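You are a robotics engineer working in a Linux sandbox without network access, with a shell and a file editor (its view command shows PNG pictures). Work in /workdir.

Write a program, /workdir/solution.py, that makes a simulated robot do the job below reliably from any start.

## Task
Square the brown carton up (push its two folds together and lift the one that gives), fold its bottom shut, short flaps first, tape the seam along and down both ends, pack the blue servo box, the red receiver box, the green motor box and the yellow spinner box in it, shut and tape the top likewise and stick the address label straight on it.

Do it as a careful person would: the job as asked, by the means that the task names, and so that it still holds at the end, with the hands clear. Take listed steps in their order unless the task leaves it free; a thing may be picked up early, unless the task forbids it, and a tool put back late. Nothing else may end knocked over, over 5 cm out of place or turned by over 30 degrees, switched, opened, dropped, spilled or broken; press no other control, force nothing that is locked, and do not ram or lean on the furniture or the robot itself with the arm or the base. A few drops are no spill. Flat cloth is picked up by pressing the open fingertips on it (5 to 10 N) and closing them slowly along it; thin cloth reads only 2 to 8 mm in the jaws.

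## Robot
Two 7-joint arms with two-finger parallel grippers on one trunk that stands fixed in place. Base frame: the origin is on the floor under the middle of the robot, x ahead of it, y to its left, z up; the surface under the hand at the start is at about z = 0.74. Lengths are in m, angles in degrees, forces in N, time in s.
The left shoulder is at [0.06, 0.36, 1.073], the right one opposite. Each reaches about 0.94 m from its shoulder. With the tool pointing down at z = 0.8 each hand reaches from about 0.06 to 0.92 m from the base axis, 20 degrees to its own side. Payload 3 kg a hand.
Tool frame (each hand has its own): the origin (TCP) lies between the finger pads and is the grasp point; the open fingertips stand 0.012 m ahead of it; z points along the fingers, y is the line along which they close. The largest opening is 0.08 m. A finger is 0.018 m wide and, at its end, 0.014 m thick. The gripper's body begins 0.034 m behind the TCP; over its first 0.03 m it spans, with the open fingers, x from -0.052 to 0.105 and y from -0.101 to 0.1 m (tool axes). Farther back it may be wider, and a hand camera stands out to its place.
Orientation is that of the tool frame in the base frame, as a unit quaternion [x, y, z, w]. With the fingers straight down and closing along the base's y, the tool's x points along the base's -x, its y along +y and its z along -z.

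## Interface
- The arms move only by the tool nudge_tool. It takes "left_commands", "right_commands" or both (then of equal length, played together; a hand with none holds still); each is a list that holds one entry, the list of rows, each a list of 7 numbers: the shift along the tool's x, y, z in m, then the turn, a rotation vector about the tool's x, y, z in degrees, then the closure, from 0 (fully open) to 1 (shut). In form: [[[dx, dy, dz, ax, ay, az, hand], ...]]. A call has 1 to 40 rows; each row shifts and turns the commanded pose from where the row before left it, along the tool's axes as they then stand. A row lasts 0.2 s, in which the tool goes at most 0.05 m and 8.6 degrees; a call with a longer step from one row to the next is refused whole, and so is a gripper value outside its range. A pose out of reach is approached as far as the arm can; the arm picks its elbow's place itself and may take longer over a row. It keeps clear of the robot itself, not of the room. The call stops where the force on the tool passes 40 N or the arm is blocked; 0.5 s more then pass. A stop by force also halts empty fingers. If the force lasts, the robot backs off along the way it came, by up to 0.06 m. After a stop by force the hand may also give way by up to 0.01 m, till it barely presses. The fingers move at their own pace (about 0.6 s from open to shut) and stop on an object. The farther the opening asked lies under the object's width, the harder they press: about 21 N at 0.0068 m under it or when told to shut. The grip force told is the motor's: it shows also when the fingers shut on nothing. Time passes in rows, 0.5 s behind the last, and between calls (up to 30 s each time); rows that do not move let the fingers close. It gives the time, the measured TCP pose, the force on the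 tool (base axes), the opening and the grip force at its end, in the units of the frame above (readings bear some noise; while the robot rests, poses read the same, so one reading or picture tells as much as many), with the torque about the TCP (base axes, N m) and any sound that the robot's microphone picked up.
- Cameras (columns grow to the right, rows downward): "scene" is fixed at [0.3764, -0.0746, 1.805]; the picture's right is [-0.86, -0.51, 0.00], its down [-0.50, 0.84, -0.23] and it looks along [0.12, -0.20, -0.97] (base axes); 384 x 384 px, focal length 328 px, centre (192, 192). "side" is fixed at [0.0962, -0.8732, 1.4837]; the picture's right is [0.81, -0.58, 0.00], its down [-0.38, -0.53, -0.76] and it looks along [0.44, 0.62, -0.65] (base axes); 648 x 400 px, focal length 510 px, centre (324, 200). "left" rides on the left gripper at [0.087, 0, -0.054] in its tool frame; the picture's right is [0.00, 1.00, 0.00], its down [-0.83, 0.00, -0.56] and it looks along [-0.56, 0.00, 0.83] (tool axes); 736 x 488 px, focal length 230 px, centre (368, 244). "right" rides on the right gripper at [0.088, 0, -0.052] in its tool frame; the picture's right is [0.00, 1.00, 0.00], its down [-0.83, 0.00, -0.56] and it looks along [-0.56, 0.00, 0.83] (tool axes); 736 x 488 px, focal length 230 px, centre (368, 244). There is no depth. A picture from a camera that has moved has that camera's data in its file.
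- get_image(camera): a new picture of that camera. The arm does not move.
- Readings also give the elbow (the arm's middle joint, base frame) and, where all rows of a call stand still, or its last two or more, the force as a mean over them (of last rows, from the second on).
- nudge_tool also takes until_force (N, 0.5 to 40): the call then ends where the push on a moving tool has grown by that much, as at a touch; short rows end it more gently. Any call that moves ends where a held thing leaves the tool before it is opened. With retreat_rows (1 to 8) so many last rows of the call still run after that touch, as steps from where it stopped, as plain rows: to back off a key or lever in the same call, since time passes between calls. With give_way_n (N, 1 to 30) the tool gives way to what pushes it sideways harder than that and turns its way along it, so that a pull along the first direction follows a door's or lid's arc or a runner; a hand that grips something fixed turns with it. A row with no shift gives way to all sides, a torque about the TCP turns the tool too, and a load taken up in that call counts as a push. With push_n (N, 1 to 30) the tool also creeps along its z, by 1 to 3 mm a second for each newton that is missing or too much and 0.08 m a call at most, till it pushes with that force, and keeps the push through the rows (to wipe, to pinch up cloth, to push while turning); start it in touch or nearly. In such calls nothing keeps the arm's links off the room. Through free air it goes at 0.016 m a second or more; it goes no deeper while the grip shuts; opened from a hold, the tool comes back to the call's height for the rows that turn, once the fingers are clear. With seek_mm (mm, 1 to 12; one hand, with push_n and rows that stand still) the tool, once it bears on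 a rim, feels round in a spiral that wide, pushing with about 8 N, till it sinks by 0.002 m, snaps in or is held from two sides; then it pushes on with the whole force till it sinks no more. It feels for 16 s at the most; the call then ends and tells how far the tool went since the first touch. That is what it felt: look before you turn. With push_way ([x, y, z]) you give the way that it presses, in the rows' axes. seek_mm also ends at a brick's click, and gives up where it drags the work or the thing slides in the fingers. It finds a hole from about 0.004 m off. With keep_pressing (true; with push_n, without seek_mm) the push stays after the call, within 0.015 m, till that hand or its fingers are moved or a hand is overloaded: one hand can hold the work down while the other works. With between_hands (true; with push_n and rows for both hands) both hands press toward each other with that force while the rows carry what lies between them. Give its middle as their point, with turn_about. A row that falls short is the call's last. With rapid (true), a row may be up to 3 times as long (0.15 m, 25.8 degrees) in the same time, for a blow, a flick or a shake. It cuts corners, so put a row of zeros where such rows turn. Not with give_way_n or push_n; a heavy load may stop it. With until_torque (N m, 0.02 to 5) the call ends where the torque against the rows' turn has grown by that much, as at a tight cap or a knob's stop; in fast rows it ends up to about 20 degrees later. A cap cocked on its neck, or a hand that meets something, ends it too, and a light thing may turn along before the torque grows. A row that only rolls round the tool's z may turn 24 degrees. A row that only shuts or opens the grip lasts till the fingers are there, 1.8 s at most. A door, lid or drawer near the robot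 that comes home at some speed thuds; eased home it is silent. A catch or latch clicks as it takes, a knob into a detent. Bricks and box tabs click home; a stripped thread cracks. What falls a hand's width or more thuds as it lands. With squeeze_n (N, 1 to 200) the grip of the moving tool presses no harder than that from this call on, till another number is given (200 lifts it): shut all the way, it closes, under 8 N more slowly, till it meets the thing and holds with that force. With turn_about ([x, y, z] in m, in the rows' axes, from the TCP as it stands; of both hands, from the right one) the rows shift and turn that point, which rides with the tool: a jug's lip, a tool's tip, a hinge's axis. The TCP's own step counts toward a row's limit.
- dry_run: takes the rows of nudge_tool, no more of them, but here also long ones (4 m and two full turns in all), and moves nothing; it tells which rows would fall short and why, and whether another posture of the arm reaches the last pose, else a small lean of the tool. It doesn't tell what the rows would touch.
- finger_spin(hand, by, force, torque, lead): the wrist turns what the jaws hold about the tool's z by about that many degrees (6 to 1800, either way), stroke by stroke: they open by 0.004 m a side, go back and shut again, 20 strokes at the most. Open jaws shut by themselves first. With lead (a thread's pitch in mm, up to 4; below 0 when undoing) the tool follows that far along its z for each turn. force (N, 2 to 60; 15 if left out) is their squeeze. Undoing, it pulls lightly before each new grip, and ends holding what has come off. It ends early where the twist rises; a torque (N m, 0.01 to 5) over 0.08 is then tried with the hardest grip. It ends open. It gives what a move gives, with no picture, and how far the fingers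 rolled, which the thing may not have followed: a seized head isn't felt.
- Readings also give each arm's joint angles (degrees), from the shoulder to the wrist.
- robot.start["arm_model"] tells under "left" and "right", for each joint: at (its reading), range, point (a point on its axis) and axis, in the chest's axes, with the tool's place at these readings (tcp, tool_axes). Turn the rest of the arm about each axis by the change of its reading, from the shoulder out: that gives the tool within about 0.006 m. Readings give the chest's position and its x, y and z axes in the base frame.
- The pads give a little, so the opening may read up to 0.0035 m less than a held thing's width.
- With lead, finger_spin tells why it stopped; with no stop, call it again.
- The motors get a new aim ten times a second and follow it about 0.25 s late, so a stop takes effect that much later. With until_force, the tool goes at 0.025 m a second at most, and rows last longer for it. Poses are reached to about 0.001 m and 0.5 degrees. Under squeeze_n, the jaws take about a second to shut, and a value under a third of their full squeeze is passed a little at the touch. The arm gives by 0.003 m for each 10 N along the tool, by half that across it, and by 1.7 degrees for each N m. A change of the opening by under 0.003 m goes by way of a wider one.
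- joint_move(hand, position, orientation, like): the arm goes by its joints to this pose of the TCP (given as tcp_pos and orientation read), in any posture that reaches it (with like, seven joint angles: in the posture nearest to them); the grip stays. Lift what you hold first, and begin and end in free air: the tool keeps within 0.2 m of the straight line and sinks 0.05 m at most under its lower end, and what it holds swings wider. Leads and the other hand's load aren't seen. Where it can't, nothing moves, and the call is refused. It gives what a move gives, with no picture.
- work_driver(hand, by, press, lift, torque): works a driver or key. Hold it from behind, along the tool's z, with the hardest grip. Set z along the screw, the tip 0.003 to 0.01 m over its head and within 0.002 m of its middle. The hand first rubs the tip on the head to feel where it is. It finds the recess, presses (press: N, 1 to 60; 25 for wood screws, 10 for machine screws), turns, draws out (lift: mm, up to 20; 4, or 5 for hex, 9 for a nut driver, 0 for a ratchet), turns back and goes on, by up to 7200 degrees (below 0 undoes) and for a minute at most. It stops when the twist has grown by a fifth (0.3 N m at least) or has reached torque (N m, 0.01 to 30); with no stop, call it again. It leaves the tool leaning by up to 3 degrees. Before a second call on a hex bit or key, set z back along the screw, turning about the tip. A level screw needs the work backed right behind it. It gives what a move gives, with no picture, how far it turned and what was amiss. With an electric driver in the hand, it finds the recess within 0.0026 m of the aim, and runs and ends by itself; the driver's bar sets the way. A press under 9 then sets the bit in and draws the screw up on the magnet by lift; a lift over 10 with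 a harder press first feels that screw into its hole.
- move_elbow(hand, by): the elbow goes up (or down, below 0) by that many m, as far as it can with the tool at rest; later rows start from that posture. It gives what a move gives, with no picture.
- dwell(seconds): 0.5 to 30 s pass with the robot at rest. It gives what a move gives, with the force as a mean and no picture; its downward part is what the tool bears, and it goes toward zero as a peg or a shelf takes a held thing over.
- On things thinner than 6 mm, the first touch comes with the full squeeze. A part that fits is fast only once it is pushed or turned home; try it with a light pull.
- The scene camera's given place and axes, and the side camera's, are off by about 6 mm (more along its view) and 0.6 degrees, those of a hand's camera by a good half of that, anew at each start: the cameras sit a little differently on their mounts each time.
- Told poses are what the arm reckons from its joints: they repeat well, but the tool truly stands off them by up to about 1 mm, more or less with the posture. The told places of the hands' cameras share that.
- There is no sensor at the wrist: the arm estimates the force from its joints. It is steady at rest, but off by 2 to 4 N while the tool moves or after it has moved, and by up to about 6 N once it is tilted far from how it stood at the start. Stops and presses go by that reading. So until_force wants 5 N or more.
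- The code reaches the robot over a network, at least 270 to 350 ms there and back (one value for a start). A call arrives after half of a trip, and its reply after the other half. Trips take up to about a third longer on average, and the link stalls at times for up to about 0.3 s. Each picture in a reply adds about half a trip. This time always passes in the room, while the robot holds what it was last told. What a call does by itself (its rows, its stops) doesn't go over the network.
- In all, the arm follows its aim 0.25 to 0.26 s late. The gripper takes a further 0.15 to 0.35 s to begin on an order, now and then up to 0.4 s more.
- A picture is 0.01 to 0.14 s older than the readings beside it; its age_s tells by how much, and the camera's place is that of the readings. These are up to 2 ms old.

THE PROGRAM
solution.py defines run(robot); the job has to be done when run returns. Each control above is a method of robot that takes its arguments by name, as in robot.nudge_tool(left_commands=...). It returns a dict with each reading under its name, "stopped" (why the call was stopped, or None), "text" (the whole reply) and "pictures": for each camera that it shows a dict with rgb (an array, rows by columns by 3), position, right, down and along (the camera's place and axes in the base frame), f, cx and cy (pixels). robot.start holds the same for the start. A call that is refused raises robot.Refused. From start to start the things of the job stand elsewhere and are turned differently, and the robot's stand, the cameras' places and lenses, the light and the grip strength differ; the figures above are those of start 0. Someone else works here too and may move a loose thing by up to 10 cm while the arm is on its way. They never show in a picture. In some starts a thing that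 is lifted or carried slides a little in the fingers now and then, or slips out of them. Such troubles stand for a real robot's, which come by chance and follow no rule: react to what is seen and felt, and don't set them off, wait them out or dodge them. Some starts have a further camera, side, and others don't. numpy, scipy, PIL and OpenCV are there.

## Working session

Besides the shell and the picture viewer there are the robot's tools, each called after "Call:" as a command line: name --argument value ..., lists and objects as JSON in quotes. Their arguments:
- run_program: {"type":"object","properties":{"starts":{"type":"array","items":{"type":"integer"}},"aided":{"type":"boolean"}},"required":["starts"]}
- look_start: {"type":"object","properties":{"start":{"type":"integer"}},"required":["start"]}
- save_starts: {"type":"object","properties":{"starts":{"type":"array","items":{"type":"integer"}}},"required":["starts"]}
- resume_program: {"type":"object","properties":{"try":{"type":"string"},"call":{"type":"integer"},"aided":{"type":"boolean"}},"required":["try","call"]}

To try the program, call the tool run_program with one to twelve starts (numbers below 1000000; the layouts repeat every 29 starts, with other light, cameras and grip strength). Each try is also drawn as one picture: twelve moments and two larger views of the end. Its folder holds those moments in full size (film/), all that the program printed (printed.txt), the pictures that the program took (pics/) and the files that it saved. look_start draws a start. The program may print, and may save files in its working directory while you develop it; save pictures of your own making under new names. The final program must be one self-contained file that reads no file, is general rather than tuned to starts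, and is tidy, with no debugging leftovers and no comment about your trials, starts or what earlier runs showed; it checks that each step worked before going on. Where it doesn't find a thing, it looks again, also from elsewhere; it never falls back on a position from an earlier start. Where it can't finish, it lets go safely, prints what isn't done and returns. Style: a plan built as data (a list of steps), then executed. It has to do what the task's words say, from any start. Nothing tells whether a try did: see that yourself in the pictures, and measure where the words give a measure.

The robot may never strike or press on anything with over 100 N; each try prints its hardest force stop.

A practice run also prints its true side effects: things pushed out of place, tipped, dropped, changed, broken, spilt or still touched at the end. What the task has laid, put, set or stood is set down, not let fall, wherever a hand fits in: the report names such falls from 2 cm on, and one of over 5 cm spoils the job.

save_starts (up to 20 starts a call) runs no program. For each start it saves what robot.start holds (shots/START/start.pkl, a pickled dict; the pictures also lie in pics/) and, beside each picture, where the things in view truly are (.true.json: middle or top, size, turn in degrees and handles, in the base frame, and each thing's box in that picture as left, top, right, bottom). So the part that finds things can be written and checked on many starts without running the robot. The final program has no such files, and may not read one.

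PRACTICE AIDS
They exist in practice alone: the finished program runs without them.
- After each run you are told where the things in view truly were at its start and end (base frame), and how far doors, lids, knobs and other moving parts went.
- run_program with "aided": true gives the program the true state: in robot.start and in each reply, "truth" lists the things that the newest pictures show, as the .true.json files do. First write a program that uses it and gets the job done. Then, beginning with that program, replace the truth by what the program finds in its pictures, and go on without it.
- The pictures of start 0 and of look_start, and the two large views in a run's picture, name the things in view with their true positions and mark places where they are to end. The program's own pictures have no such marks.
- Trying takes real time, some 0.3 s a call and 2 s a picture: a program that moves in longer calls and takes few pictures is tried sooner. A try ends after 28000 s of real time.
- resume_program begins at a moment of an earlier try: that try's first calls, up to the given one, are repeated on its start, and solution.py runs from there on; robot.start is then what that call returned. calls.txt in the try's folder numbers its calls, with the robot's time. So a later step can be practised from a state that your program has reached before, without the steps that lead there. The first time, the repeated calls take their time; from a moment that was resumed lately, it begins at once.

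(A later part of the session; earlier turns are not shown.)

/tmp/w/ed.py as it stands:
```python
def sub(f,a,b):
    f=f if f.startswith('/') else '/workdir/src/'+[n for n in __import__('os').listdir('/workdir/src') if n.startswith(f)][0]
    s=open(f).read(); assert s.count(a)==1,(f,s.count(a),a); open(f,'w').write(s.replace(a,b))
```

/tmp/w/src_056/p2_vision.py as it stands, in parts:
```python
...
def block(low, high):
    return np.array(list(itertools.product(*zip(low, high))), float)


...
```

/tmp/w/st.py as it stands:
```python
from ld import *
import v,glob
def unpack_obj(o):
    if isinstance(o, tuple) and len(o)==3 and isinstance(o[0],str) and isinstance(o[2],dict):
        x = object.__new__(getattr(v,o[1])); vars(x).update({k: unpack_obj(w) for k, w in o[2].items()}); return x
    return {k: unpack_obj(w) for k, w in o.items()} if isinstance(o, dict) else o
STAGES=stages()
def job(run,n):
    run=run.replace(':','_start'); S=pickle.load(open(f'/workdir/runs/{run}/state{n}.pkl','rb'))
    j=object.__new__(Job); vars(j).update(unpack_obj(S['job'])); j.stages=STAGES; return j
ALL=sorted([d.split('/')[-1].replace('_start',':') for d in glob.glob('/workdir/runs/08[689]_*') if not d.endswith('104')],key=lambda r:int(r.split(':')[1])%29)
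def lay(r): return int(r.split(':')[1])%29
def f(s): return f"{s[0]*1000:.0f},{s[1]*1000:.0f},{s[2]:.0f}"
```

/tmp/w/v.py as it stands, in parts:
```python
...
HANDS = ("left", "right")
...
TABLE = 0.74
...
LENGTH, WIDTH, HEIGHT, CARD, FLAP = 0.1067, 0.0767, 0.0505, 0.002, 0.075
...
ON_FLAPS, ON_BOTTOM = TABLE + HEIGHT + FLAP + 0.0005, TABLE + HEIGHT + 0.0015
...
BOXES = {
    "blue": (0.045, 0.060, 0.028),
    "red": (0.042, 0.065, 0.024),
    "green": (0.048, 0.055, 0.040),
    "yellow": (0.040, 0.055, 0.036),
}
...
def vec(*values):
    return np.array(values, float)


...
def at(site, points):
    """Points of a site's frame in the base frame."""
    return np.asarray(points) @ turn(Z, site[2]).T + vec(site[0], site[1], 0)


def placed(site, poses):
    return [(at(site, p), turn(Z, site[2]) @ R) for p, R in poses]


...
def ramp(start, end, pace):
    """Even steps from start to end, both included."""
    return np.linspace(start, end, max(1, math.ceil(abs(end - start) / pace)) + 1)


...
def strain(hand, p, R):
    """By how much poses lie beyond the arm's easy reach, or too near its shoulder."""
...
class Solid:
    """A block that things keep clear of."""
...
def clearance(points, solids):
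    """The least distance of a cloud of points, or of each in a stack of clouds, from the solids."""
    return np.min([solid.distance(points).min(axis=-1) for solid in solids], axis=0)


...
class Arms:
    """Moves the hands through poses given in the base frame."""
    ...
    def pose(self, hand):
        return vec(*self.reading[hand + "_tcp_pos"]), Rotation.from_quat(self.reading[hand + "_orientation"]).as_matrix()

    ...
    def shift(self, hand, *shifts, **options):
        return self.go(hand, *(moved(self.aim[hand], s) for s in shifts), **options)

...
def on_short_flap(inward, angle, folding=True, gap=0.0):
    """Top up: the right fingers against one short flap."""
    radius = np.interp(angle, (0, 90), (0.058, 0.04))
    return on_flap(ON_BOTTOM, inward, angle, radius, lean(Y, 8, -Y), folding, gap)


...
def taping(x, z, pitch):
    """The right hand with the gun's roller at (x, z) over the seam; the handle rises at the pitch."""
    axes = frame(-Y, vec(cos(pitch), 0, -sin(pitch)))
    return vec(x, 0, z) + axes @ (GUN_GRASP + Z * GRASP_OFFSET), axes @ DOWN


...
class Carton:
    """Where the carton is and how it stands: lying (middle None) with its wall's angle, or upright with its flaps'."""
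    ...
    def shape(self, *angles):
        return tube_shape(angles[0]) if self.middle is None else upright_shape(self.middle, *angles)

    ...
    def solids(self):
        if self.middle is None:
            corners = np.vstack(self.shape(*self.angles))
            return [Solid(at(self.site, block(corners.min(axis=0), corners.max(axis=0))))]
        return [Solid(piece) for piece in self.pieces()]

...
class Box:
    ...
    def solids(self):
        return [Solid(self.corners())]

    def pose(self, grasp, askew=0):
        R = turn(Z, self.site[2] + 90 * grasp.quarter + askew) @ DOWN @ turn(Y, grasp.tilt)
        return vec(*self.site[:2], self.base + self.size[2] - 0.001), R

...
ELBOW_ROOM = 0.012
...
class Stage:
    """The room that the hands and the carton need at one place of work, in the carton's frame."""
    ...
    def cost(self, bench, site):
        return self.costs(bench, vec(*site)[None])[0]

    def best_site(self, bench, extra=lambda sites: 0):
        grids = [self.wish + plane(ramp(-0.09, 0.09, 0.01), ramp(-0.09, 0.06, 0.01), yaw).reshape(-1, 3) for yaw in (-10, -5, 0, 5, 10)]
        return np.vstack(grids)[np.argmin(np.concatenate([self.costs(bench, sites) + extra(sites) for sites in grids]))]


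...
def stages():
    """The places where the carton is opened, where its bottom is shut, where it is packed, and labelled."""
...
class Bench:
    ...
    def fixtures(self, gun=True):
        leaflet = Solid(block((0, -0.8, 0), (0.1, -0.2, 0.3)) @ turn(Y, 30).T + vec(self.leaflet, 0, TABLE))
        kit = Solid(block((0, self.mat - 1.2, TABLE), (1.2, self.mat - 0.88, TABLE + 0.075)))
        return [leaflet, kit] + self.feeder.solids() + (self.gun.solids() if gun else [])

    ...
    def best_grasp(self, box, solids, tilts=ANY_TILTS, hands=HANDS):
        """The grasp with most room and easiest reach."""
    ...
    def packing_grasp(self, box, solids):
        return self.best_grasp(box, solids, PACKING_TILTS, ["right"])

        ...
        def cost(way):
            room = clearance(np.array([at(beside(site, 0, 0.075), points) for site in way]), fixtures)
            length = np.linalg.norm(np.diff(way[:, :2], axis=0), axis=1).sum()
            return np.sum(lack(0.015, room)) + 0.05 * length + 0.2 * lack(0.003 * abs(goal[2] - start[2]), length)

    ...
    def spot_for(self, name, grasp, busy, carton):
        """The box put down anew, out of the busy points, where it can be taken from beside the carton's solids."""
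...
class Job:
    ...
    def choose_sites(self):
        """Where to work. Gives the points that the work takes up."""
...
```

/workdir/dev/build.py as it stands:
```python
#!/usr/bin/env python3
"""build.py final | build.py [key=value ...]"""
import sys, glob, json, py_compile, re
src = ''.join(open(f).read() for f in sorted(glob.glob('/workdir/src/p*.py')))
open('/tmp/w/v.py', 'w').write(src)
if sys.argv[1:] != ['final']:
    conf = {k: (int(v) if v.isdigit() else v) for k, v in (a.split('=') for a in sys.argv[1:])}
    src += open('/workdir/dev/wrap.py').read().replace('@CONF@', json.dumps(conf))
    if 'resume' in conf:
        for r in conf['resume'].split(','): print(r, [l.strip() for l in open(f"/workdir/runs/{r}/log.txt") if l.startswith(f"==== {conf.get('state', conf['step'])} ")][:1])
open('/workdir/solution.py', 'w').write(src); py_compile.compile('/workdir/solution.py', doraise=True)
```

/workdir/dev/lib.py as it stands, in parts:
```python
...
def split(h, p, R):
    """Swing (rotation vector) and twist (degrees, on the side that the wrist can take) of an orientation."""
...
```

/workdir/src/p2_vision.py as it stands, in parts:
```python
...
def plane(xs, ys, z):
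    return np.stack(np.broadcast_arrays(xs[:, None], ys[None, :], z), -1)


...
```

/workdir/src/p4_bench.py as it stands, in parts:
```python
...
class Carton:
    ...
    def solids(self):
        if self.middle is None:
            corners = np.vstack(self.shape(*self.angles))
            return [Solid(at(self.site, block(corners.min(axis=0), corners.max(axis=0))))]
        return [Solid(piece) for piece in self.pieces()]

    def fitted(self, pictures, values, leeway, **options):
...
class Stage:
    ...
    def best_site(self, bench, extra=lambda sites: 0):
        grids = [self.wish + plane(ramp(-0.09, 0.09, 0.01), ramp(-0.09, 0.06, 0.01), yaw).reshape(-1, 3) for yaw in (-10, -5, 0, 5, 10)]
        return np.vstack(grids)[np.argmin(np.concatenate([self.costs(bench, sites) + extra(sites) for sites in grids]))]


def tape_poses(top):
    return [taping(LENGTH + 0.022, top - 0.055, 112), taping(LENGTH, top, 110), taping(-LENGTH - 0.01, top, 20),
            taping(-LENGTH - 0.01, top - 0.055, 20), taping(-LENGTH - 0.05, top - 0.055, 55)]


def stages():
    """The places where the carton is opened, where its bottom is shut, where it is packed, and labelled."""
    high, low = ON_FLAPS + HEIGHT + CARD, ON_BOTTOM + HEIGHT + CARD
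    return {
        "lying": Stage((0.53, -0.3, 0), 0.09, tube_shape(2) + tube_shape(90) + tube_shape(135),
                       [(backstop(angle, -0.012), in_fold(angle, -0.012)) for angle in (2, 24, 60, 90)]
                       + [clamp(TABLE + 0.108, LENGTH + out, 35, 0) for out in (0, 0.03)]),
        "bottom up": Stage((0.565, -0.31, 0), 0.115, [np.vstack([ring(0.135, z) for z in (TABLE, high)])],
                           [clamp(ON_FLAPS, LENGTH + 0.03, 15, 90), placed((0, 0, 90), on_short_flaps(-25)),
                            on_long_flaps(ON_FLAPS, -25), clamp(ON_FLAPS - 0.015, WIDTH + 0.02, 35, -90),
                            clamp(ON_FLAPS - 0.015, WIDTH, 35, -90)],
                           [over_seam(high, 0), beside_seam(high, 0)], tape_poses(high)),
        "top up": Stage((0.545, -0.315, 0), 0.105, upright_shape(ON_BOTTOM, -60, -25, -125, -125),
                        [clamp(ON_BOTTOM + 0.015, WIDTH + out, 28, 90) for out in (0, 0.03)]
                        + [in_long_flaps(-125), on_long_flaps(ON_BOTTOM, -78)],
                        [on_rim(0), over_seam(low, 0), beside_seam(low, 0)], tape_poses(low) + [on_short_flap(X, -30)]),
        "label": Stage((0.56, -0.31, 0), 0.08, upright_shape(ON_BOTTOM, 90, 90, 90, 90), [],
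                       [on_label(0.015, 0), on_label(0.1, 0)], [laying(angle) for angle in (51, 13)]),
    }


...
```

```bash
cd /tmp/w; grep -c rip /workdir/runs/089_start101/log.txt; grep -c rip /workdir/runs/089_start107/log.txt;  grep -n "^def plane" -A5 /workdir/src/p2_vision.py; cp -r /workdir/src /tmp/w/src_089; python - <<'EOF'
from ed import sub
sub('p4','''        if self.middle is None:
            corners = np.vstack(self.shape(*self.angles))
            return [Solid(at(self.site, block(corners.min(axis=0), corners.max(axis=0))))]
        return [Solid(piece) for piece in self.pieces()]
''','''        """Blocks round the body and round each flap with the room under it, since a hand's points could straddle thin card."""
        pieces = self.shape(*self.angles, self.skew)
        clouds = [np.vstack(pieces)] if self.middle is None else [np.vstack([piece, piece * (0.6, 0.5, 0) + Z * TABLE]) for piece in pieces]
        return [Solid(at(self.site, block(cloud.min(axis=0), cloud.max(axis=0)))) for cloud in clouds]
''')
sub('p4','''        grids = [self.wish + plane(ramp(-0.09, 0.09, 0.01), ramp(-0.09, 0.06, 0.01), yaw).reshape(-1, 3) for yaw in (-10, -5, 0, 5, 10)]
''','''        xs, ys = self.wish[0] + ramp(-0.09, 0.09, 0.01), self.wish[1] + ramp(-0.09, 0.06, 0.01)
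        grids = [plane(xs, ys, yaw).reshape(-1, 3) for yaw in (-10, -5, 0, 5, 10)]
''')
sub('p4','''    return [taping(LENGTH + 0.022, top - 0.055, 112), taping(LENGTH, top, 110), taping(-LENGTH - 0.01, top, 20),
            taping(-LENGTH - 0.01, top - 0.055, 20), taping(-LENGTH - 0.05, top - 0.055, 55)]
''','''    """The gun's extremes, with some to spare at the near end, where the elbow is bent most."""
    return [taping(LENGTH + 0.022, top - 0.055, 112), taping(LENGTH, top, 110), taping(-LENGTH - 0.01, top, 20),
            taping(-LENGTH - 0.01, top - 0.055, 20), taping(-LENGTH - 0.05, top - 0.055, 55), taping(-LENGTH - 0.055, top, 45)]
''')
sub('p4','Stage((0.565, -0.31, 0)','Stage((0.565, -0.31, 5)')
sub('p4','Stage((0.545, -0.315, 0)','Stage((0.545, -0.315, 5)')
sub('p4','Stage((0.56, -0.31, 0)','Stage((0.56, -0.31, 3)')
sub('p4','[on_short_flap(X, -30)]','[on_short_flap(X, -48)]')
EOF
cd /workdir; python dev/build.py attempts=7; cd /tmp/w; cat > s1.py <<'EOF'
from st import *
for r in ALL:
    if len(sys.argv)>1 and str(lay(r)) not in sys.argv[1:]: continue
    j=job(r,1); b=j.bench; out=[]
    for n in ('bottom up','top up'):
        s=j.stages[n]; site=s.best_site(b); pts=at(site,s.points); room=clearance(pts,b.fixtures())
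        st=[max(strain(h,*p) for p in placed(site,s.poses[h])) for h in HANDS]
        out.append(f"{n[:3]} {f(site)} r{room*1000:.0f} s{st[0]*1000:.0f},{st[1]*1000:.0f} c{s.cost(b,site):.3f} y0:{s.cost(b,site*(1,1,0))-s.cost(b,site):.3f} y-2:{s.cost(b,site*(1,1,0)+(-0.005,0.01,-2))-s.cost(b,site):.3f}".ljust(62))
    print(str(lay(r)).rjust(2),''.join(out),flush=True)
EOF
time OMP_NUM_THREADS=1 python s1.py 0 1 3 5 6 13 14 15 22 26 27
```

```text
19
32
109:def plane(xs, ys, z):
110-    return np.stack(np.broadcast_arrays(xs[:, None], ys[None, :], z), -1)
111-
112-
113-def match_features(pictures):
114-    """Pixels that show the same spot in two pictures: (first, second, its pixels, the other's)."""
 0 bot 565,-310,5 r46 s-61,-6 c0.000 y0:0.010 y-2:0.137          top 545,-315,5 r29 s-63,-16 c0.000 y0:0.010 y-2:0.144         
 1 bot 565,-310,5 r40 s-61,-6 c0.000 y0:0.010 y-2:0.137          top 545,-315,0 r20 s-65,-5 c0.010 y0:0.000 y-2:0.134          
 3 bot 545,-310,5 r24 s-71,-21 c0.034 y0:0.076 y-2:0.256         top 515,-315,5 r13 s-77,-1 c0.047 y0:0.115 y-2:0.294          
 5 bot 565,-310,5 r53 s-61,-6 c0.000 y0:0.010 y-2:0.141          top 555,-315,5 r33 s-58,-6 c0.005 y0:0.006 y-2:0.082          
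 6 bot 565,-310,5 r28 s-61,-6 c0.000 y0:0.010 y-2:0.137          top 525,-315,5 r25 s-72,-11 c0.010 y0:0.080 y-2:0.258         
13 bot 565,-310,5 r25 s-61,-6 c0.000 y0:0.010 y-2:0.137          top 535,-325,0 r21 s-64,-4 c0.015 y0:0.000 y-2:0.155          
14 bot 565,-310,5 r47 s-61,-6 c0.000 y0:0.010 y-2:0.137          top 535,-315,5 r44 s-68,-21 c0.005 y0:0.036 y-2:0.213         
15 bot 555,-310,5 r23 s-66,-15 c0.005 y0:0.017 y-2:0.196         top 515,-315,5 r20 s-77,-1 c0.015 y0:0.136 y-2:0.314          
22 bot 545,-300,5 r21 s-80,-15 c0.014 y0:0.124 y-2:0.304         top 515,-315,5 r8 s-77,-1 c0.051 y0:0.128 y-2:0.278           
26 bot 535,-310,5 r24 s-76,-14 c0.015 y0:0.134 y-2:0.315         top 515,-365,0 r13 s-40,-0 c0.073 y0:0.000 y-2:0.051          
27 bot 545,-300,5 r19 s-80,-15 c0.017 y0:0.121 y-2:0.301         top 525,-335,0 r12 s-62,-4 c0.049 y0:0.000 y-2:0.123          
real	0m52.716s
user	0m46.133s
sys	0m6.322s
```

```bash
cd /tmp/w; nproc; cat > s3.py <<'EOF'
from st import *
k,n=int(sys.argv[1]),int(sys.argv[2])
for r in ALL[k::n]:
    j=job(r,1); b=j.bench; t=time.time()
    busy=j.choose_sites()
    C=Carton(j.sites["top up"], ON_BOTTOM, (-45, -20, -75, -75)); carton=C.solids(); thin=[Solid(p) for p in C.pieces()]
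    old=[nm for nm,box in b.boxes.items() if clearance(busy, box.solids()) < ELBOW_ROOM or b.packing_grasp(box, b.solids(nm) + thin).shortfall > 0.004]
    waiting=[nm for nm,box in b.boxes.items() if clearance(busy, box.solids()) < ELBOW_ROOM or b.packing_grasp(box, b.solids(nm) + carton).shortfall > 0.004]
    out=f"{lay(r)} top {f(j.sites['top up'])} old {[x[0] for x in old]} new {[x[0] for x in waiting]} "
    while waiting:
        name=min(waiting, key=lambda n: b.best_grasp(b.boxes[n], b.solids(n)).shortfall); waiting.remove(name)
        g=b.best_grasp(b.boxes[name], b.solids(name)+j.carton.solids()); there=b.spot_for(name,g,busy,carton); b.boxes[name]=there
        out+=f"{name[0]}:{g.hand[0]}{g.shortfall*1000:.0f}->{f(there.site)} "
    real=Carton(j.sites["top up"]+(-0.003,0.008,0), ON_BOTTOM, (-42, -10, -68, -72)).solids()
    out+='| pack '
    for nm in BOXES:
        out+=f"{b.packing_grasp(b.boxes[nm], b.solids(nm) + real).shortfall*1000:.0f} "; del b.boxes[nm]
    print(out,f"{time.time()-t:.0f}s",flush=True)
EOF
export OMP_NUM_THREADS=1 OPENBLAS_NUM_THREADS=1; (python s3.py 0 2 > s3a.txt 2>&1 &) ; timeout 560 python s3.py 1 2 > s3b.txt 2>&1; sleep 15; sort -n s3a.txt s3b.txt
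```

```text
2
0 top 545,-315,5 old ['g'] new ['g'] g:r0->706,-8,-180 | pack 0 0 0 0  10s
1 top 545,-315,0 old ['b'] new ['b'] b:r0->440,-18,-90 | pack 0 0 0 0  11s
2 top 545,-315,5 old ['r', 'g'] new ['r', 'g'] r:r0->722,-46,-180 g:r0->737,-638,-270 | pack 0 0 0 0  13s
3 top 515,-315,5 old ['b', 'g', 'y'] new ['b', 'g', 'y'] b:r0->691,-72,-270 g:r0->393,-708,-270 y:r0->706,-708,-270 | pack 0 0 0 0  16s
4 top 545,-335,0 old ['r', 'g', 'y'] new ['r', 'g', 'y'] r:r0->393,-628,0 g:r0->453,-717,-270 y:r0->393,-66,90 | pack 0 0 0 0  16s
5 top 555,-315,5 old ['r'] new ['r'] r:r0->680,36,-180 | pack 0 0 0 0  10s
6 top 525,-315,5 old [] new [] | pack 0 0 0 0  8s
7 top 555,-315,5 old ['b'] new ['b'] b:r0->630,28,-180 | pack 0 0 0 1  10s
8 top 545,-315,5 old ['b', 'r', 'g'] new ['b', 'r', 'g'] b:r0->736,-62,-180 r:r0->393,-48,-90 g:r0->453,-669,-180 | pack 0 0 0 0  15s
9 top 545,-315,5 old [] new [] | pack 0 0 4 0  8s
10 top 545,-315,0 old [] new [] | pack 0 0 0 0  7s
11 top 555,-315,5 old ['b', 'r', 'g'] new ['b', 'r', 'g'] b:r0->796,-628,-180 r:r0->491,-717,-180 g:r0->796,-244,-180 | pack 0 0 0 0  14s
12 top 555,-315,5 old ['r', 'g', 'y'] new ['r', 'g', 'y'] r:r0->705,-83,0 g:r0->735,-172,0 y:r0->495,-690,-270 | pack 0 0 0 0  15s
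13 top 535,-325,0 old ['b'] new ['b', 'g'] b:r0->616,-10,0 g:r0->766,-232,0 | pack 0 0 0 0  12s
14 top 535,-315,5 old ['g', 'y'] new ['g', 'y'] g:r0->663,-48,-90 y:r0->722,26,-180 | pack 4 0 0 0  12s
15 top 515,-315,5 old ['b'] new ['b'] b:r0->646,34,-180 | pack 0 0 1 0  10s
16 top 555,-315,0 old ['b', 'y'] new ['b', 'y'] b:r0->705,-105,90 y:r0->840,-253,90 | pack 0 0 0 0  13s
17 top 535,-315,5 old ['b', 'g', 'y'] new ['b', 'g', 'y'] b:r0->630,-20,-180 g:r0->720,-50,0 y:r0->391,-686,0 | pack 0 0 0 0  15s
18 top 545,-315,0 old ['y'] new ['y'] y:r0->393,-610,90 | pack 0 0 0 0  10s
19 top 555,-315,5 old ['r', 'g'] new ['r', 'g'] r:r0->630,36,0 g:l0->780,6,90 | pack 0 0 0 0  13s
20 top 545,-315,5 old ['r'] new ['r'] r:r0->441,2,0 | pack 0 0 0 0  10s
21 top 545,-315,5 old [] new ['b'] b:r2->410,-4,0 | pack 0 0 0 1  11s
22 top 515,-315,5 old ['b', 'y'] new ['b', 'y'] b:r0->616,-12,-270 y:l0->780,32,90 | pack 0 0 0 1  13s
23 top 515,-305,10 old ['g', 'y'] new ['b', 'g', 'y'] b:r0->391,19,-180 g:r0->705,-25,-180 y:r0->466,34,0 | pack 0 0 0 0  16s
24 top 535,-315,5 old ['b'] new ['b'] b:r0->438,30,0 | pack 0 0 0 0  10s
25 top 555,-315,5 old ['b', 'y'] new ['b', 'y'] b:r0->638,-2,-180 y:l0->768,-2,-90 | pack 0 0 1 0  13s
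26 top 515,-365,0 old ['g'] new ['g'] g:r0->393,36,-180 | pack 0 0 0 0  10s
27 top 525,-335,0 old ['b', 'r', 'y'] new ['b', 'r', 'y'] b:r0->618,21,-180 r:l0->737,6,0 y:r0->412,21,-180 | pack 0 0 0 0  15s
28 top 555,-315,5 old [] new [] | pack 1 0 0 0  8s
```

```bash
cd /tmp/w; ./c 089 108 3 6 2 200 | cut -c1-220;  ./c 089 108 4 10 1 200 | cut -c1-220; echo; ./c 089 103 1 6 1 200 | cut -c1-200; ./c 089 103 2 6 1 200 | cut -c1-200;  ./c 089 103 3 6 1 200 | cut -c1-200
```

```text
[289] nudge home_in:1475 t729 |R 622,-5,791 F0,-3,2 w80.1
   FIT red 615,4 125.9 q0.49 d -0,-0 -0.3
[291] nudge home_in:1475 t731 |R 615,3,763 F1,-2,0 w80.1
[292] nudge pick:1487 t733 |R 615,3,763 F1,-2,1 w62.9 ## red[614,5,752 y126 t0] 
[293] nudge pick:1491 t734 |R 623,-9,806 F1,-2,-0 w62.9 ## red[622,-7,794 y126 t0] 
[294] nudge bring:1497 t738 |R 565,-234,977 F2,-4,-2 w0.0 STOP stopped in row 17 (right hand): the held thing left the tool <heard: thud> ## red[596,-153,752 y174 t0] 
   TROUBLE Trouble('stopped in row 17 (right hand): the held thing left the tool')
   peak 4 
==== 99 find the things again after call 294 cpu 42

==== 15 pack the red receiver box after call 321 cpu 46
[322] nudge pick:1484 t799 |L 351,350,1099 F0,2,-1 w80.1 |R 569,-149,831 F-1,-2,-1 w79.9 ## blu[537,-339,758 y164 t0] C[553,-298,792 y-16 t90] Ft=-80 
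   FIT red 597,-155 173.3 q0.94 d -1,-2 0.4
[324] nudge home_in:1475 t801 |R 585,-154,790 F-0,1,2 w79.9 ## blu[543,-354,766 y162 t12] C[562,-308,791 y-18 t78] Ft=-105 
   FIT red 597,-155 173.7 q0.56 d -0,0 0.4
[326] nudge home_in:1475 t803 |R 596,-155,761 F-1,-1,-1 w79.9 ## blu[553,-376,774 y167 t43] C[569,-331,778 y-13 t48] Ft=-79 Lt=-40 
[327] nudge pick:1487 t805 |R 596,-155,762 F0,0,-1 w62.9 ## Ft=-78 Lt=-39 red[596,-154,752 y174 t0] 
[328] nudge pick:1491 t807 |R 581,-154,804 F-0,-0,-1 w62.9 ## blu[549,-396,758 y167 t0] C[561,-366,792 y-13 t90] Ft=-70 red[582,-152,794 y174 t0] 
[329] nudge bring:1497 t812 |R 522,-404,999 F2,-3,-1 w62.9 ## red[522,-404,990 y75 t0] 
   FIT card 532,-352 -8.8 q0.08 d 1,21 7.2
   TROUBLE Trouble('the carton seems to have moved')
   peak 4 


==== 17 pack the yellow spinner box after call 274 cpu 41
[275] nudge pick:1484 t721 |L 350,350,1100 F-2,-1,-1 w79.6 |R 812,-268,845 F-0,-1,-2 w61.5
   FIT yellow 843,-268 89.7 q0.47 d 1,0 -0.5
[277] nudge home_in:1475 t723 |R 833,-269,808 F-1,-1,-2 w61.5 ## C[557,-230,792 y-1 t90] Rt=-11 gre[551,-336,792 y89 t0] red[550,-339,760 y89 t0] 
   FIT yellow 844,-268 90.1 q0.60 d 1,-0 0.5
[279] nudge home_in:1475 t725 |R 844,-269,808 F-1,-1,-2 w61.5 STOP stopped in row 1 (right hand): the arm was blocked (forearm on something outside) ## Rt=-18 gre[551,-337,792 y89 t0] 
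   TROUBLE Trouble('the hand met something at the yellow box')
   peak 3 

[316] nudge set_down:1506 t809 |R 825,-254,782 F1,0,-2 w50.3
[317] nudge set_down:1508 t810 |R 824,-254,841 F1,-1,-2 w50.3
   FIT yellow 825,-254 -90.3 q0.62 d 0,-1 -0.3
[319] nudge pick:1484 t819 |L 350,350,1100 F-1,-1,1 w79.6 |R 797,-254,844 F-0,-2,-2 w62.2 ## yel[778,-258,758 y90 t0] 
[320] get_i home_in:1472 ## yel[773,-259,758 y90 t0] 
   FIT yellow 823,-257 -89.8 q0.07 d -2,-2 0.4
   TROUBLE Trouble("the yellow box isn't where it was")
   peak 3 

[345] nudge look_over:1397 t877 |L 350,350,1100 F-2,-2,0 w79.6 |R 713,-236,977 F0,-0,-2 w79.9
   STOCK front 0.450 mat 0.068 leaflet 0.892 carton 551,-306,-1 gun 806,-655,8 [0.    0.    0.769] feeder 799,-73,3 yellow 521,-49,113 h36 z855 blue* 551,-273,-182 h28 z747 red* 550,-338,90 h24 z747 g
   peak 3 
==== 17 pack the yellow spinner box after call 346 cpu 52
[347] nudge pick:1484 t883 |L 350,350,1100 F-1,-2,-0 w79.6 |R 547,-38,960 F0,-1,-1 w61.9
   FIT yellow 521,-49 112.6 q0.00 d 0,0 0.0
   TROUBLE Trouble("the yellow box isn't where it was")
   peak 2 
```

```bash
cd /tmp/w; ./c 089 115 1 12 3 200 | cut -c1-220; echo;  ./c 089 110 1 12 3 200 | cut -c1-220; echo; ./c 089 111 3 8 3 200 | cut -c1-200; grep -E "SEE|TROUBLE|==== [23] " /workdir/runs/089_start111/log.txt | head -16 | cut -c1-150
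```

```text
[263] nudge home_in:1475 t680 |R 747,-86,775 F2,-0,-2 w61.6
[264] nudge pick:1487 t682 |R 747,-86,775 F1,1,-2 w38.3
[265] nudge pick:1491 t684 |R 735,-78,816 F3,-2,-1 w38.3 ## yel[733,-77,799 y54 t0] 
[266] nudge bring:1497 t691 |R 550,-276,1000 F1,0,-0 w38.3 ## yel[549,-277,983 y180 t0] 
   FIT card 552,-306 -1.8 q0.63 d 3,1 -1.5
[268] nudge pack:1577 t693 |R 553,-275,920 F1,-0,-0 w38.3 ## yel[553,-276,903 y178 t0] 
[269] nudge set_down:1503 t695 |R 553,-275,835 F0,-1,0 w38.3 ## yel[553,-276,818 y178 t0] 
[270] nudge set_down:1504 t697 |R 554,-275,808 F1,-1,-0 w38.3 ## yel[553,-276,791 y178 t0] 
[271] nudge set_down:1506 t699 |R 554,-275,808 F1,0,-0 w50.4 ## yel[553,-276,790 y178 t0] 
[272] nudge set_down:1508 t701 |R 553,-275,867 F1,-0,-1 w50.4
[273] nudge pack:1579 t702 |R 554,-276,1000 F1,-1,-0 w50.4
   FIT yellow 551,-277 -182.1 q0.18 d -2,-2 -0.3
   TROUBLE Trouble("the yellow box doesn't stand where it was put")
   peak 3 
==== 99 find the things again after call 274 cpu 36
[275] nudge let_go:2010 t705 |L 350,350,1100 F0,1,-1 w79.9 |R 553,-275,1000 F-0,-1,-0 w50.4


[77] nudge take_folds:1606 t198 |L 517,-174,855 F0,-1,-0 w0.0 |R 516,-527,913 F-0,-0,1 w79.8
   FIT card 515,-301 -0.8 q0.59 d -1,1 -0.6
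[80] nudge take_folds:1608 t201 |L 516,-174,763 F1,-0,0 w0.0 |R 515,-526,821 F-0,-0,1 w79.8
[81] nudge take_folds:1609 t203 |L 516,-188,754 F0,1,-0 w0.0 |R 516,-509,813 F1,-1,0 w79.8 ## C[515,-303,742 y-90 t0] 
[82] nudge square_up:1642 t210 |L 516,-183,760 F-0,3,1 w0.0 |R 516,-406,896 F-1,-4,3 w80.2 ## C[515,-303,745 y-90 t2] Bw=105 Lw=75 Rw=75 
[83] nudge square_up:1643 t212 |R 517,-392,894 F0,-13,9 w80.2 ## C[516,-304,743 y-90 t1] Bw=97 Lw=83 Rw=83 
[84] nudge square_up:1644 t215 |L 517,-44,960 F-1,-2,-0 w0.0 ## C[516,-293,742 y-90 t0] Bw=99 Lw=81 Rw=81 
[85] nudge square_up:1645 t221 |R 516,-312,849 F-1,-0,1 w79.8 ## C[516,-209,742 y-90 t0] Bw=152 Lw=28 Rw=28 
[86] dwell square_up:1646 t225 |L 517,-45,959 F-0,-1,-0 w0.0 |R 516,-312,849 F0,1,0 w79.8
[87] nudge square_up:1648 t230 |R 516,-410,961 F0,-1,1 w79.8
[88] nudge see_carton:1449 t236 |L 472,-203,1030 F-0,0,-0 w80.2 |R 561,-426,1030 F-0,0,1 w79.8
   SEE 517,-210 y-0.4 a28 sk0 q0.68 err 1.1,-0.8 y-0.4 true 28
   TROUBLE Trouble("the carton isn't square")
   peak 16 
==== 99 find the things again after call 90 cpu 33
[91] nudge let_go:2010 t239 |L 472,-203,1030 F-0,0,-0 w80.2 |R 561,-426,1030 F-0,-0,0 w79.8


[297] nudge pick:1484 t784 |L 351,350,1100 F1,0,1 w80.0 |R 396,-40,832 F-1,-1,0 w64.4
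   FIT red 424,-43 78.9 q0.96 d 0,2 -1.1
[299] nudge home_in:1475 t786 |R 413,-40,791 F-1,-1,-1 w64.4
   FIT red 425,-43 78.1 q0.65 d 1,-0 -0.9
[301] nudge home_in:1475 t789 |R 425,-43,763 F-2,-2,-1 w64.4
[302] nudge pick:1487 t790 |R 425,-43,763 F-0,-2,-2 w40.6 ## red[424,-43,752 y-101 t0] 
[303] nudge pick:1491 t792 |R 410,-41,805 F-0,0,-2 w0.4 ## red[414,-40,752 y-102 t0] 
[304] nudge bring:1497 t792 |R 411,-40,807 F-1,-2,1 w0.0 STOP stopped in row 1 (right hand): the held thing left the tool
   TROUBLE Trouble('stopped in row 1 (right hand): the held thing left the tool')
   peak 3 
==== 99 find the things again after call 304 cpu 71
[305] nudge let_go:2010 t794 |L 351,351,1100 F1,2,1 w80.0 |R 410,-40,806 F-0,-1,-0 w0.0

==== 2 bring the flat carton into reach after call 25 cpu 20
   SEE 563,-269 y31.2 a3 sk0 q0.80 err 0.8,-0.8 y0.2 true 2
   SEE 499,-303 y18.4 a3 sk0 q0.84 err -0.0,-1.1 y0.4 true 2
   TROUBLE Trouble("the flat carton didn't follow the fingers")
   SEE 499,-303 y18.4 a3 sk0 q0.82 err 0.0,-1.1 y0.4 true 2
==== 2 bring the flat carton into reach after call 59 cpu 36
   SEE 499,-303 y18.3 a2 sk0 q0.82 err -0.1,-0.9 y0.3 true 2
   SEE 476,-301 y12.4 a3 sk0 q0.82 err 0.3,-0.3 y0.4 true 2
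   TROUBLE Trouble("the flat carton didn't follow the fingers")
   SEE 476,-301 y12.4 a3 sk0 q0.84 err 0.4,-0.1 y0.4 true 2
==== 2 bring the flat carton into reach after call 93 cpu 53
   SEE 476,-301 y12.5 a3 sk0 q0.85 err 0.2,-0.3 y0.5 true 2
   SEE 503,-299 y4.2 a3 sk0 q0.87 err 0.4,-0.9 y0.2 true 2
==== 3 push its folds together and lift the one that gives after call 105 cpu 60
   SEE 504,-301 y4.1 a25 sk0 q0.65 err 0.7,-1.7 y0.1 true 24
   SEE 504,-309 y4.4 a89 sk0 q0.61 err 2.0,-1.4 y0.4 true 88
```

```bash
cd /workdir; for d in runs/08[89]_*; do echo -n "$(basename $d | cut -c1-12) "; grep -m3 -E "square_up:16(3[0-9]|4[0-5]) " $d/log.txt | sed -E 's/q-?[0-9][-0-9,]* ?//g; s/.*\|R ([-0-9,]*) (F[-0-9,]*) w[0-9.]* /\2 /; s/.*\|L [-0-9,]* F[-0-9,]* w[0-9.]* /L /; s/## //; s/Bw=[0-9]* //; s/Rw=[0-9]* //; s/C\[[0-9]*,//; s/ y-[0-9]*//' | tr '\n' '|'; echo; done
```

```text
088_start104 F2,-2,-2 -306,743 t1] Lw=77 |F-3,-7,14 -314,742 t0] Lw=89 |L Lw=90 |
088_start87 F-0,-5,0 Lw=78 |F-3,-6,10 -314,742 t0] Lw=89 |L Lw=90 |
088_start88 F1,-3,1 -302,743 t1] Lw=77 |F-1,-6,10 -311,742 t0] Lw=89 |L Lw=90 |
088_start89 F1,-2,1 -310,742 t0] Lw=78 |F-1,-6,10 -321,742 t0] Lw=90 |L Lw=91 |
088_start92 F1,-2,0 -261,742 t0] Lw=78 |F-2,-6,12 -269,742 t0] Lw=89 |L Lw=90 |
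088_start93 F2,-1,-0 -282,742 t0] Lw=78 |F-0,-5,10 -290,742 t0] Lw=88 |L Lw=89 |
088_start94 F1,-4,-1 -315,742 t0] Lw=78 |F0,-7,10 -324,742 t0] Lw=89 |L Lw=90 |
088_start96 F-0,-2,1 -304,742 t0] Lw=78 |F-4,-5,13 -313,742 t0] Lw=89 |L Lw=90 |
088_start97 F0,-2,0 -304,742 t0] Lw=78 |F-3,-4,14 -313,742 t0] Lw=90 |L |
088_start98 F1,0,0 -309,742 t0] Lw=78 |F-0,-3,8 -320,742 t0] Lw=90 |L Lw=91 |
089_start100 F-2,-3,1 -312,742 t0] Lw=78 |F-6,-7,16 -323,742 t0] Lw=90 |L |
089_start101 F1,-3,1 -301,742 t0] Lw=78 |F-2,-9,12 -305,742 t0] Lw=86 |L |
089_start103 F-1,-2,-1 -284,742 t0] Lw=78 |F-4,-6,11 -294,742 t0] Lw=90 |L |
089_start105 F-1,-2,2 -287,742 t0] Lw=78 |F-3,-4,14 -293,742 t0] Lw=87 |L -292,742 t0] |
089_start107 F-2,-5,-0 -301,742 t0] Lw=78 |F-1,-5,13 -311,742 t0] Lw=90 |L Lw=91 |
089_start108 F0,-4,2 -303,742 t0] Lw=78 |F-4,-6,13 -314,742 t0] Lw=90 |L |
089_start110 F-1,-4,3 -303,745 t2] Lw=75 |F0,-13,9 -304,743 t1] Lw=83 |L -293,742 t0] Lw=81 |
089_start111 F0,-3,1 -303,744 t1] Lw=76 |F-2,-10,9 -304,742 t0] Lw=85 |L -300,742 t0] Lw=84 |
089_start113 F-2,-1,-1 -315,742 t0] Lw=78 |F-2,-3,8 -328,742 t0] Lw=91 |L -327,742 t0] Lw=92 |
089_start115 F2,-2,1 -301,742 t0] Lw=77 |F-1,-8,13 -306,742 t0] Lw=87 |L Lw=88 |
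```

```bash
cd /workdir; sed -n 100,175p dev/wrap.py
```

```text
    job.carton = Carton(**S['carton']); b = S['bench']
    job.bench = Bench(b['front'], b['mat'], b['leaflet']); job.bench.gun = Gun(b['gun']); job.bench.feeder = Feeder(b['feeder'])
    job.bench.boxes = {k: Box(**v) for k, v in b['boxes'].items()}; job.sites = S['rest']['sites']
    job.packed = {k: Box((0, 0, 0), BOXES[k]) for k in S['rest']['packed']}

_see, _stock, _seek, _fit, _cover, _attempt = Job.see_carton, Job.take_stock, Carton.seek, fit, tape_cover, attempt
def fit(*a, **k):
    v, q = _fit(*a, **k); f = sys._getframe(1)
    if f.f_code.co_name == 'slide_of': log(f"   SLIDE {a[1]} {mm(v[:2],1000,1)} {v[2]:.1f} q{q:.2f}")
    elif isinstance(f.f_locals.get('self'), Job) or sys._getframe(2).f_code.co_name in ('confirm_carton', 'take_label', 'press_label'):
        log(f"   FIT {a[1]} {mm(v[:2])} {v[2]:.1f} q{q:.2f} d {mm(v[:2]-a[3][:2])} {v[2]-a[3][2]:.1f}")
    return v, q
def seek(self, *a, **k):
    c, q = _seek(self, *a, **k); seek.q = q; return c, q
def tape_cover(*a):
    r = _cover(*a); log('   TAPE', np.round(r, 2)); return r
def see(job):
    spy, belief = job.arms.robot, pickle.loads(pickle.dumps(vars(job.carton)))
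    try: return _see(job)
    finally:
        c = job.carton; t = true_carton(spy.truth, c)
        spy.shots[-1]['belief'] = belief; spy.shots[-1]['true'] = t and dict(vars(t))
        s = f"   SEE {mm(c.site[:2])} y{c.site[2]:.1f} a{mm(c.angles,1)} sk{c.skew:.0f} q{getattr(seek, 'q', 0):.2f}"
        if t:
            e = c.site - t.site; s += f" err {mm(e[:2],1000,1)} y{e[2]:.1f} true {mm(t.angles,1)}" + (' BAD' if np.abs(e * (1, 1, 0.0015)).max() > 0.0035 else '')
        log(s)
def stock(job):
    _stock(job); b = job.bench; f = lambda v: f"{mm(v[:2])},{v[2]:.0f}"
    log(f"   STOCK front {b.front:.3f} mat {b.mat:.3f} leaflet {b.leaflet:.3f} carton {f(job.carton.site)} gun {f(b.gun.site)} {np.round(b.gun.lie,3)} feeder {f(b.feeder.site)}",
        *(f"{k}{'*' * (k in job.packed)} {f(v.site)} h{v.size[2]*1000:.0f} z{v.base*1000:.0f}" for k, v in {**b.boxes, **job.packed}.items()))
Job.see_carton, Job.take_stock, Carton.seek = see, stock, seek
PLAN[0] = PLAN[0]._replace(action=stock)
ATTEMPTS = CONF.get('attempts', ATTEMPTS)
_run, _Job = run, Job

def run(robot):
    global attempt, Job, PLAN
    spy = Spy(robot); job = _Job(spy); first = CONF.get('step', 0); names = [s.name for s in PLAN]
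    if CONF.get('resume'):
        states = [pickle.load(open(f"/workdir/runs/{r}/state{CONF.get('state', first)}.pkl", 'rb')) for r in CONF['resume'].split(',')]
        load_state(job, min(states, key=lambda S: sum(np.linalg.norm(S['aim'][h][0] - job.arms.pose(h)[0]) for h in HANDS)))
    PLAN = [s._replace(back=min(s.back, i)) for i, s in enumerate(PLAN[first:CONF.get('last', 99) + 1])]
    def attempt(robot, name, action, *arguments):
        index = names.index(name) if name in names else 99
        if index < 99 and not os.path.exists(f'state{index}.pkl'): pickle.dump(dump_state(job), open(f'state{index}.pkl', 'wb'))
        log(f"==== {index} {name} after call {spy.n} cpu {time.process_time():.0f}"); spy.peak = 0
        def logged(*a):
            try: action(*a)
            except Exception as e: log('   TROUBLE', repr(e)[:150]); raise
        ok = _attempt(robot, name, logged, *arguments)
        log(f"   peak {spy.peak:.0f}", {k: np.round(v, 3).tolist() for k, v in job.sites.items()} if index == 1 else '')
        return ok
    _Job.__new__ = lambda *a: job; _Job.__init__ = lambda *a: None
    try: _run(spy)
    finally:
        pickle.dump(dump_state(job), open(f'state{first + len(PLAN)}.pkl', 'wb'))
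        BIN.close()
        pickle.dump(dict(shots=spy.shots, mounts=job.eyes.mounts, casts=job.eyes.casts), open('shots.pkl', 'wb'))
```

```bash
cd /workdir; cp /tmp/w/v.py solution.py; cat >> solution.py <<'EOF'

def run(robot):
    arms = Arms(robot); arms.opening = {"left": 0, "right": 0}
    def show(tag):
        r = arms.reading
        print(tag, np.round(r["right_tcp_pos"], 3), np.round(r["right_joint angles"]), np.round(r["right_elbow"], 3), np.round(r["right_contact_force"]), r["stopped"], [s for s in r["text"].split("\n") if "reach" in s or "elbow" in s and ":" not in s[:13]])
    show("start")
    arms.reading = robot.move_elbow(hand="right", by=-0.04); show("elbow down")
    arms.reading = robot.move_elbow(hand="right", by=0.1); show("elbow up")
    arms.aim["right"] = arms.pose("right")
    for s in ((0, -0.04, 0.0), (0.0, -0.04, 0.04), (0.04, -0.04, 0.04), (0.05, -0.1, 0.0)):
        try: arms.shift("right", vec(*s), pace=0.01)
        except Trouble as e: print(e)
        show(s)
EOF
grep -n "^ *41[0-2]" runs/089_start101/calls.txt | head
```

```text
410:410 1057.8 s nudge_tool
411:411 1058.9 s nudge_tool
412:412 1060.7 s nudge_tool
```

Call:
resume_program --try "089_start101" --call 410

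```text
start 101: the program ran to its end; ended at 1070 s after 6 calls; force stops 0; side effects: parcel front top is still touched; parcel gun is still touched; picture: runs/090_start101/film.png
truly, at the start (base frame, m): brown carton middle [0.563, -0.267, 0.742], turned -77.0 degrees; blue servo box middle [0.438, -0.101, 0.754], turned -88.0 degrees; brown carton inside top [0.519, -0.277, 0.818], turned -77.0 degrees; red receiver box middle [0.419, -0.017, 0.752], turned 176.0 degrees; green motor box middle [0.551, -0.091, 0.76], turned 64.0 degrees; yellow spinner box middle [0.581, -0.01, 0.758], turned 1.0 degrees; address label middle [0.752, -0.133, 0.815], turned -92.0 degrees; grey sock middle [0.561, 0.13, 0.769], its own corners (two of the hem, then the upper outer ends) [[0.535, 0.095, 0.745], [0.59, 0.147, 0.749], [0.548, 0.166, 0.75], [0.593, 0.171, 0.75]], the middle of its top edge [0.559, 0.091, 0.775], 21% lying open; yellow polishing cloth middle [0.383, 0.151, 0.763], its own corners [[0.462, 0.175, 0.743], [0.442, 0.101, 0.75], [0.401, 0.096, 0.741], [0.357, 0.234, 0.742]], 22% lying open; grey sock middle [0.705, 0.126, 0.771], its own corners (two of the hem, then the upper outer ends) [[0.659, 0.146, 0.743], [0.695, 0.106, 0.754], [0.713, 0.134, 0.741], [0.73, 0.181, 0.742]], the middle of its top edge [0.713, 0.139, 0.83], 22% lying open; brown carton back bottom flap middle [0.51, -0.433, 0.751], turned to 0.0 degrees (shut 90.0, open 0.0); brown carton right bottom flap middle [0.521, -0.462, 0.744], turned to -0.0 degrees (shut 90.0, open 0.0); brown carton front bottom flap middle [0.476, -0.287, 0.742], turned to 0.0 degrees (shut 90.0, open 0.0); red terry cloth middle [0.627, 0.304, 0.76], its own corners [[0.617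, 0.329, 0.743], [0.731, 0.328, 0.743], [0.74, 0.3, 0.743], [0.544, 0.37, 0.743]], 26% lying open; brown carton left bottom flap middle [0.473, -0.257, 0.748], turned to 0.0 degrees (shut 90.0, open 0.0); brown carton back wall middle [0.597, -0.413, 0.751], turned to 178.0 degrees (shut 90.0, open 0.0)
truly, at the end (base frame, m): brown carton middle [0.544, -0.23, 0.792], turned -1.0 degrees; blue servo box middle [0.54, -0.268, 0.757], turned 179.0 degrees; brown carton inside top [0.543, -0.306, 0.748], turned -1.0 degrees; red receiver box middle [0.539, -0.345, 0.755], turned 179.0 degrees; green motor box middle [0.539, -0.338, 0.787], turned 89.0 degrees; yellow spinner box middle [0.54, -0.271, 0.789], turned 175.0 degrees; address label middle [0.752, -0.133, 0.815], turned -92.0 degrees; brown carton front top flap middle [0.544, -0.268, 0.847], turned to 84.7 degrees (shut 90.0, open 0.0); red tape gun middle [0.437, -0.517, 1.056], turned 0.0 degrees; brown carton left top flap middle [0.471, -0.307, 0.838], turned to 91.1 degrees (shut 90.0, open 0.0); brown carton right top flap middle [0.609, -0.306, 0.839], turned to 89.6 degrees (shut 90.0, open 0.0); brown carton back top flap middle [0.536, -0.358, 0.872], turned to 41.5 degrees (shut 90.0, open 0.0); brown carton front bottom flap middle [0.544, -0.268, 0.742], turned to 90.0 degrees (shut 90.0, open 0.0); brown carton left wall middle [0.433, -0.305, 0.792], turned to 92.4 degrees (shut 90.0, open 0.0); brown carton left bottom flap middle [0.471, -0.307, 0.745], turned to 89.7 degrees (shut 90.0, open 0.0); brown carton right bottom flap middle [0.609, -0.306, 0.745], turned to 89.7 degrees (shut 90.0, open 0.0)
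truly, parts that move: brown carton back bottom flap turns from 90 (shut) to 0 (open) degrees: 0 at the start, 0 to 90.3 on the way, 90 at the end; brown carton right bottom flap turns from 90 (shut) to 0 (open) degrees: -0 at the start, -0 to 151.4 on the way, 89.7 at the end; brown carton front bottom flap turns from 90 (shut) to 0 (open) degrees: 0 at the start, 0 to 90.3 on the way, 90 at the end; brown carton left bottom flap turns from 90 (shut) to 0 (open) degrees: 0 at the start, 0 to 150.4 on the way, 89.7 at the end; brown carton back wall turns from 90 (shut) to 0 (open) degrees: 178 at the start, 45 to 178 on the way, 87.6 at the end; brown carton back top flap turns from 90 (shut) to 0 (open) degrees: 0 at the start, -121.5 to 90.3 on the way, 41.5 at the end; brown carton left wall turns from 90 (shut) to 0 (open) degrees: 2 at the start, 2 to 135 on the way, 92.4 at the end; brown carton left top flap turns from 90 (shut) to 0 (open) degrees: 0 at the start, -77.2 to 154.4 on the way, 91.1 at the end
start [ 0.298 -0.306  0.995] [-70. -30.  34. 174.  68. 109. -27.] [ 0.07  -0.251  1.381] [ 2. -1. -1.] None ["right hand out of reach, approached as far as the arm can: row 23 (row 23: the arm would meet the robot's body; short by 0.004 m and 1.0 degrees)"]
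elbow down [ 0.299 -0.306  0.995] [-70. -30.  34. 174.  68. 109. -27.] [ 0.07  -0.251  1.381] [ 2. -1. -2.] None ['right hand out of reach, approached as far as the arm can: row 1']
elbow up [ 0.299 -0.306  0.995] [-70. -30.  34. 174.  68. 109. -27.] [ 0.07  -0.251  1.381] [ 2. -1. -2.] None ['right hand out of reach, approached as far as the arm can: row 1']
(0, -0.04, 0.0) [ 0.298 -0.347  0.995] [-75. -23.  31. 169.  60. 107. -29.] [ 0.087 -0.295  1.392] [ 0. -2. -2.] None []
(0.0, -0.04, 0.04) [ 0.298 -0.386  1.036] [-79. -24.  27. 163.  54. 114. -25.] [ 0.085 -0.292  1.391] [ 0. -1. -2.] None []
(0.04, -0.04, 0.04) [ 0.338 -0.425  1.075] [-79. -19.  26. 152.  55. 116. -19.] [ 0.089 -0.319  1.396] [ 0. -1. -3.] None []
(0.05, -0.1, 0.0) [ 0.389 -0.525  1.076] [-79.   1.  25. 133.  50. 112. -14.] [ 0.108 -0.431  1.388] [ 1. -0. -2.] None []
```

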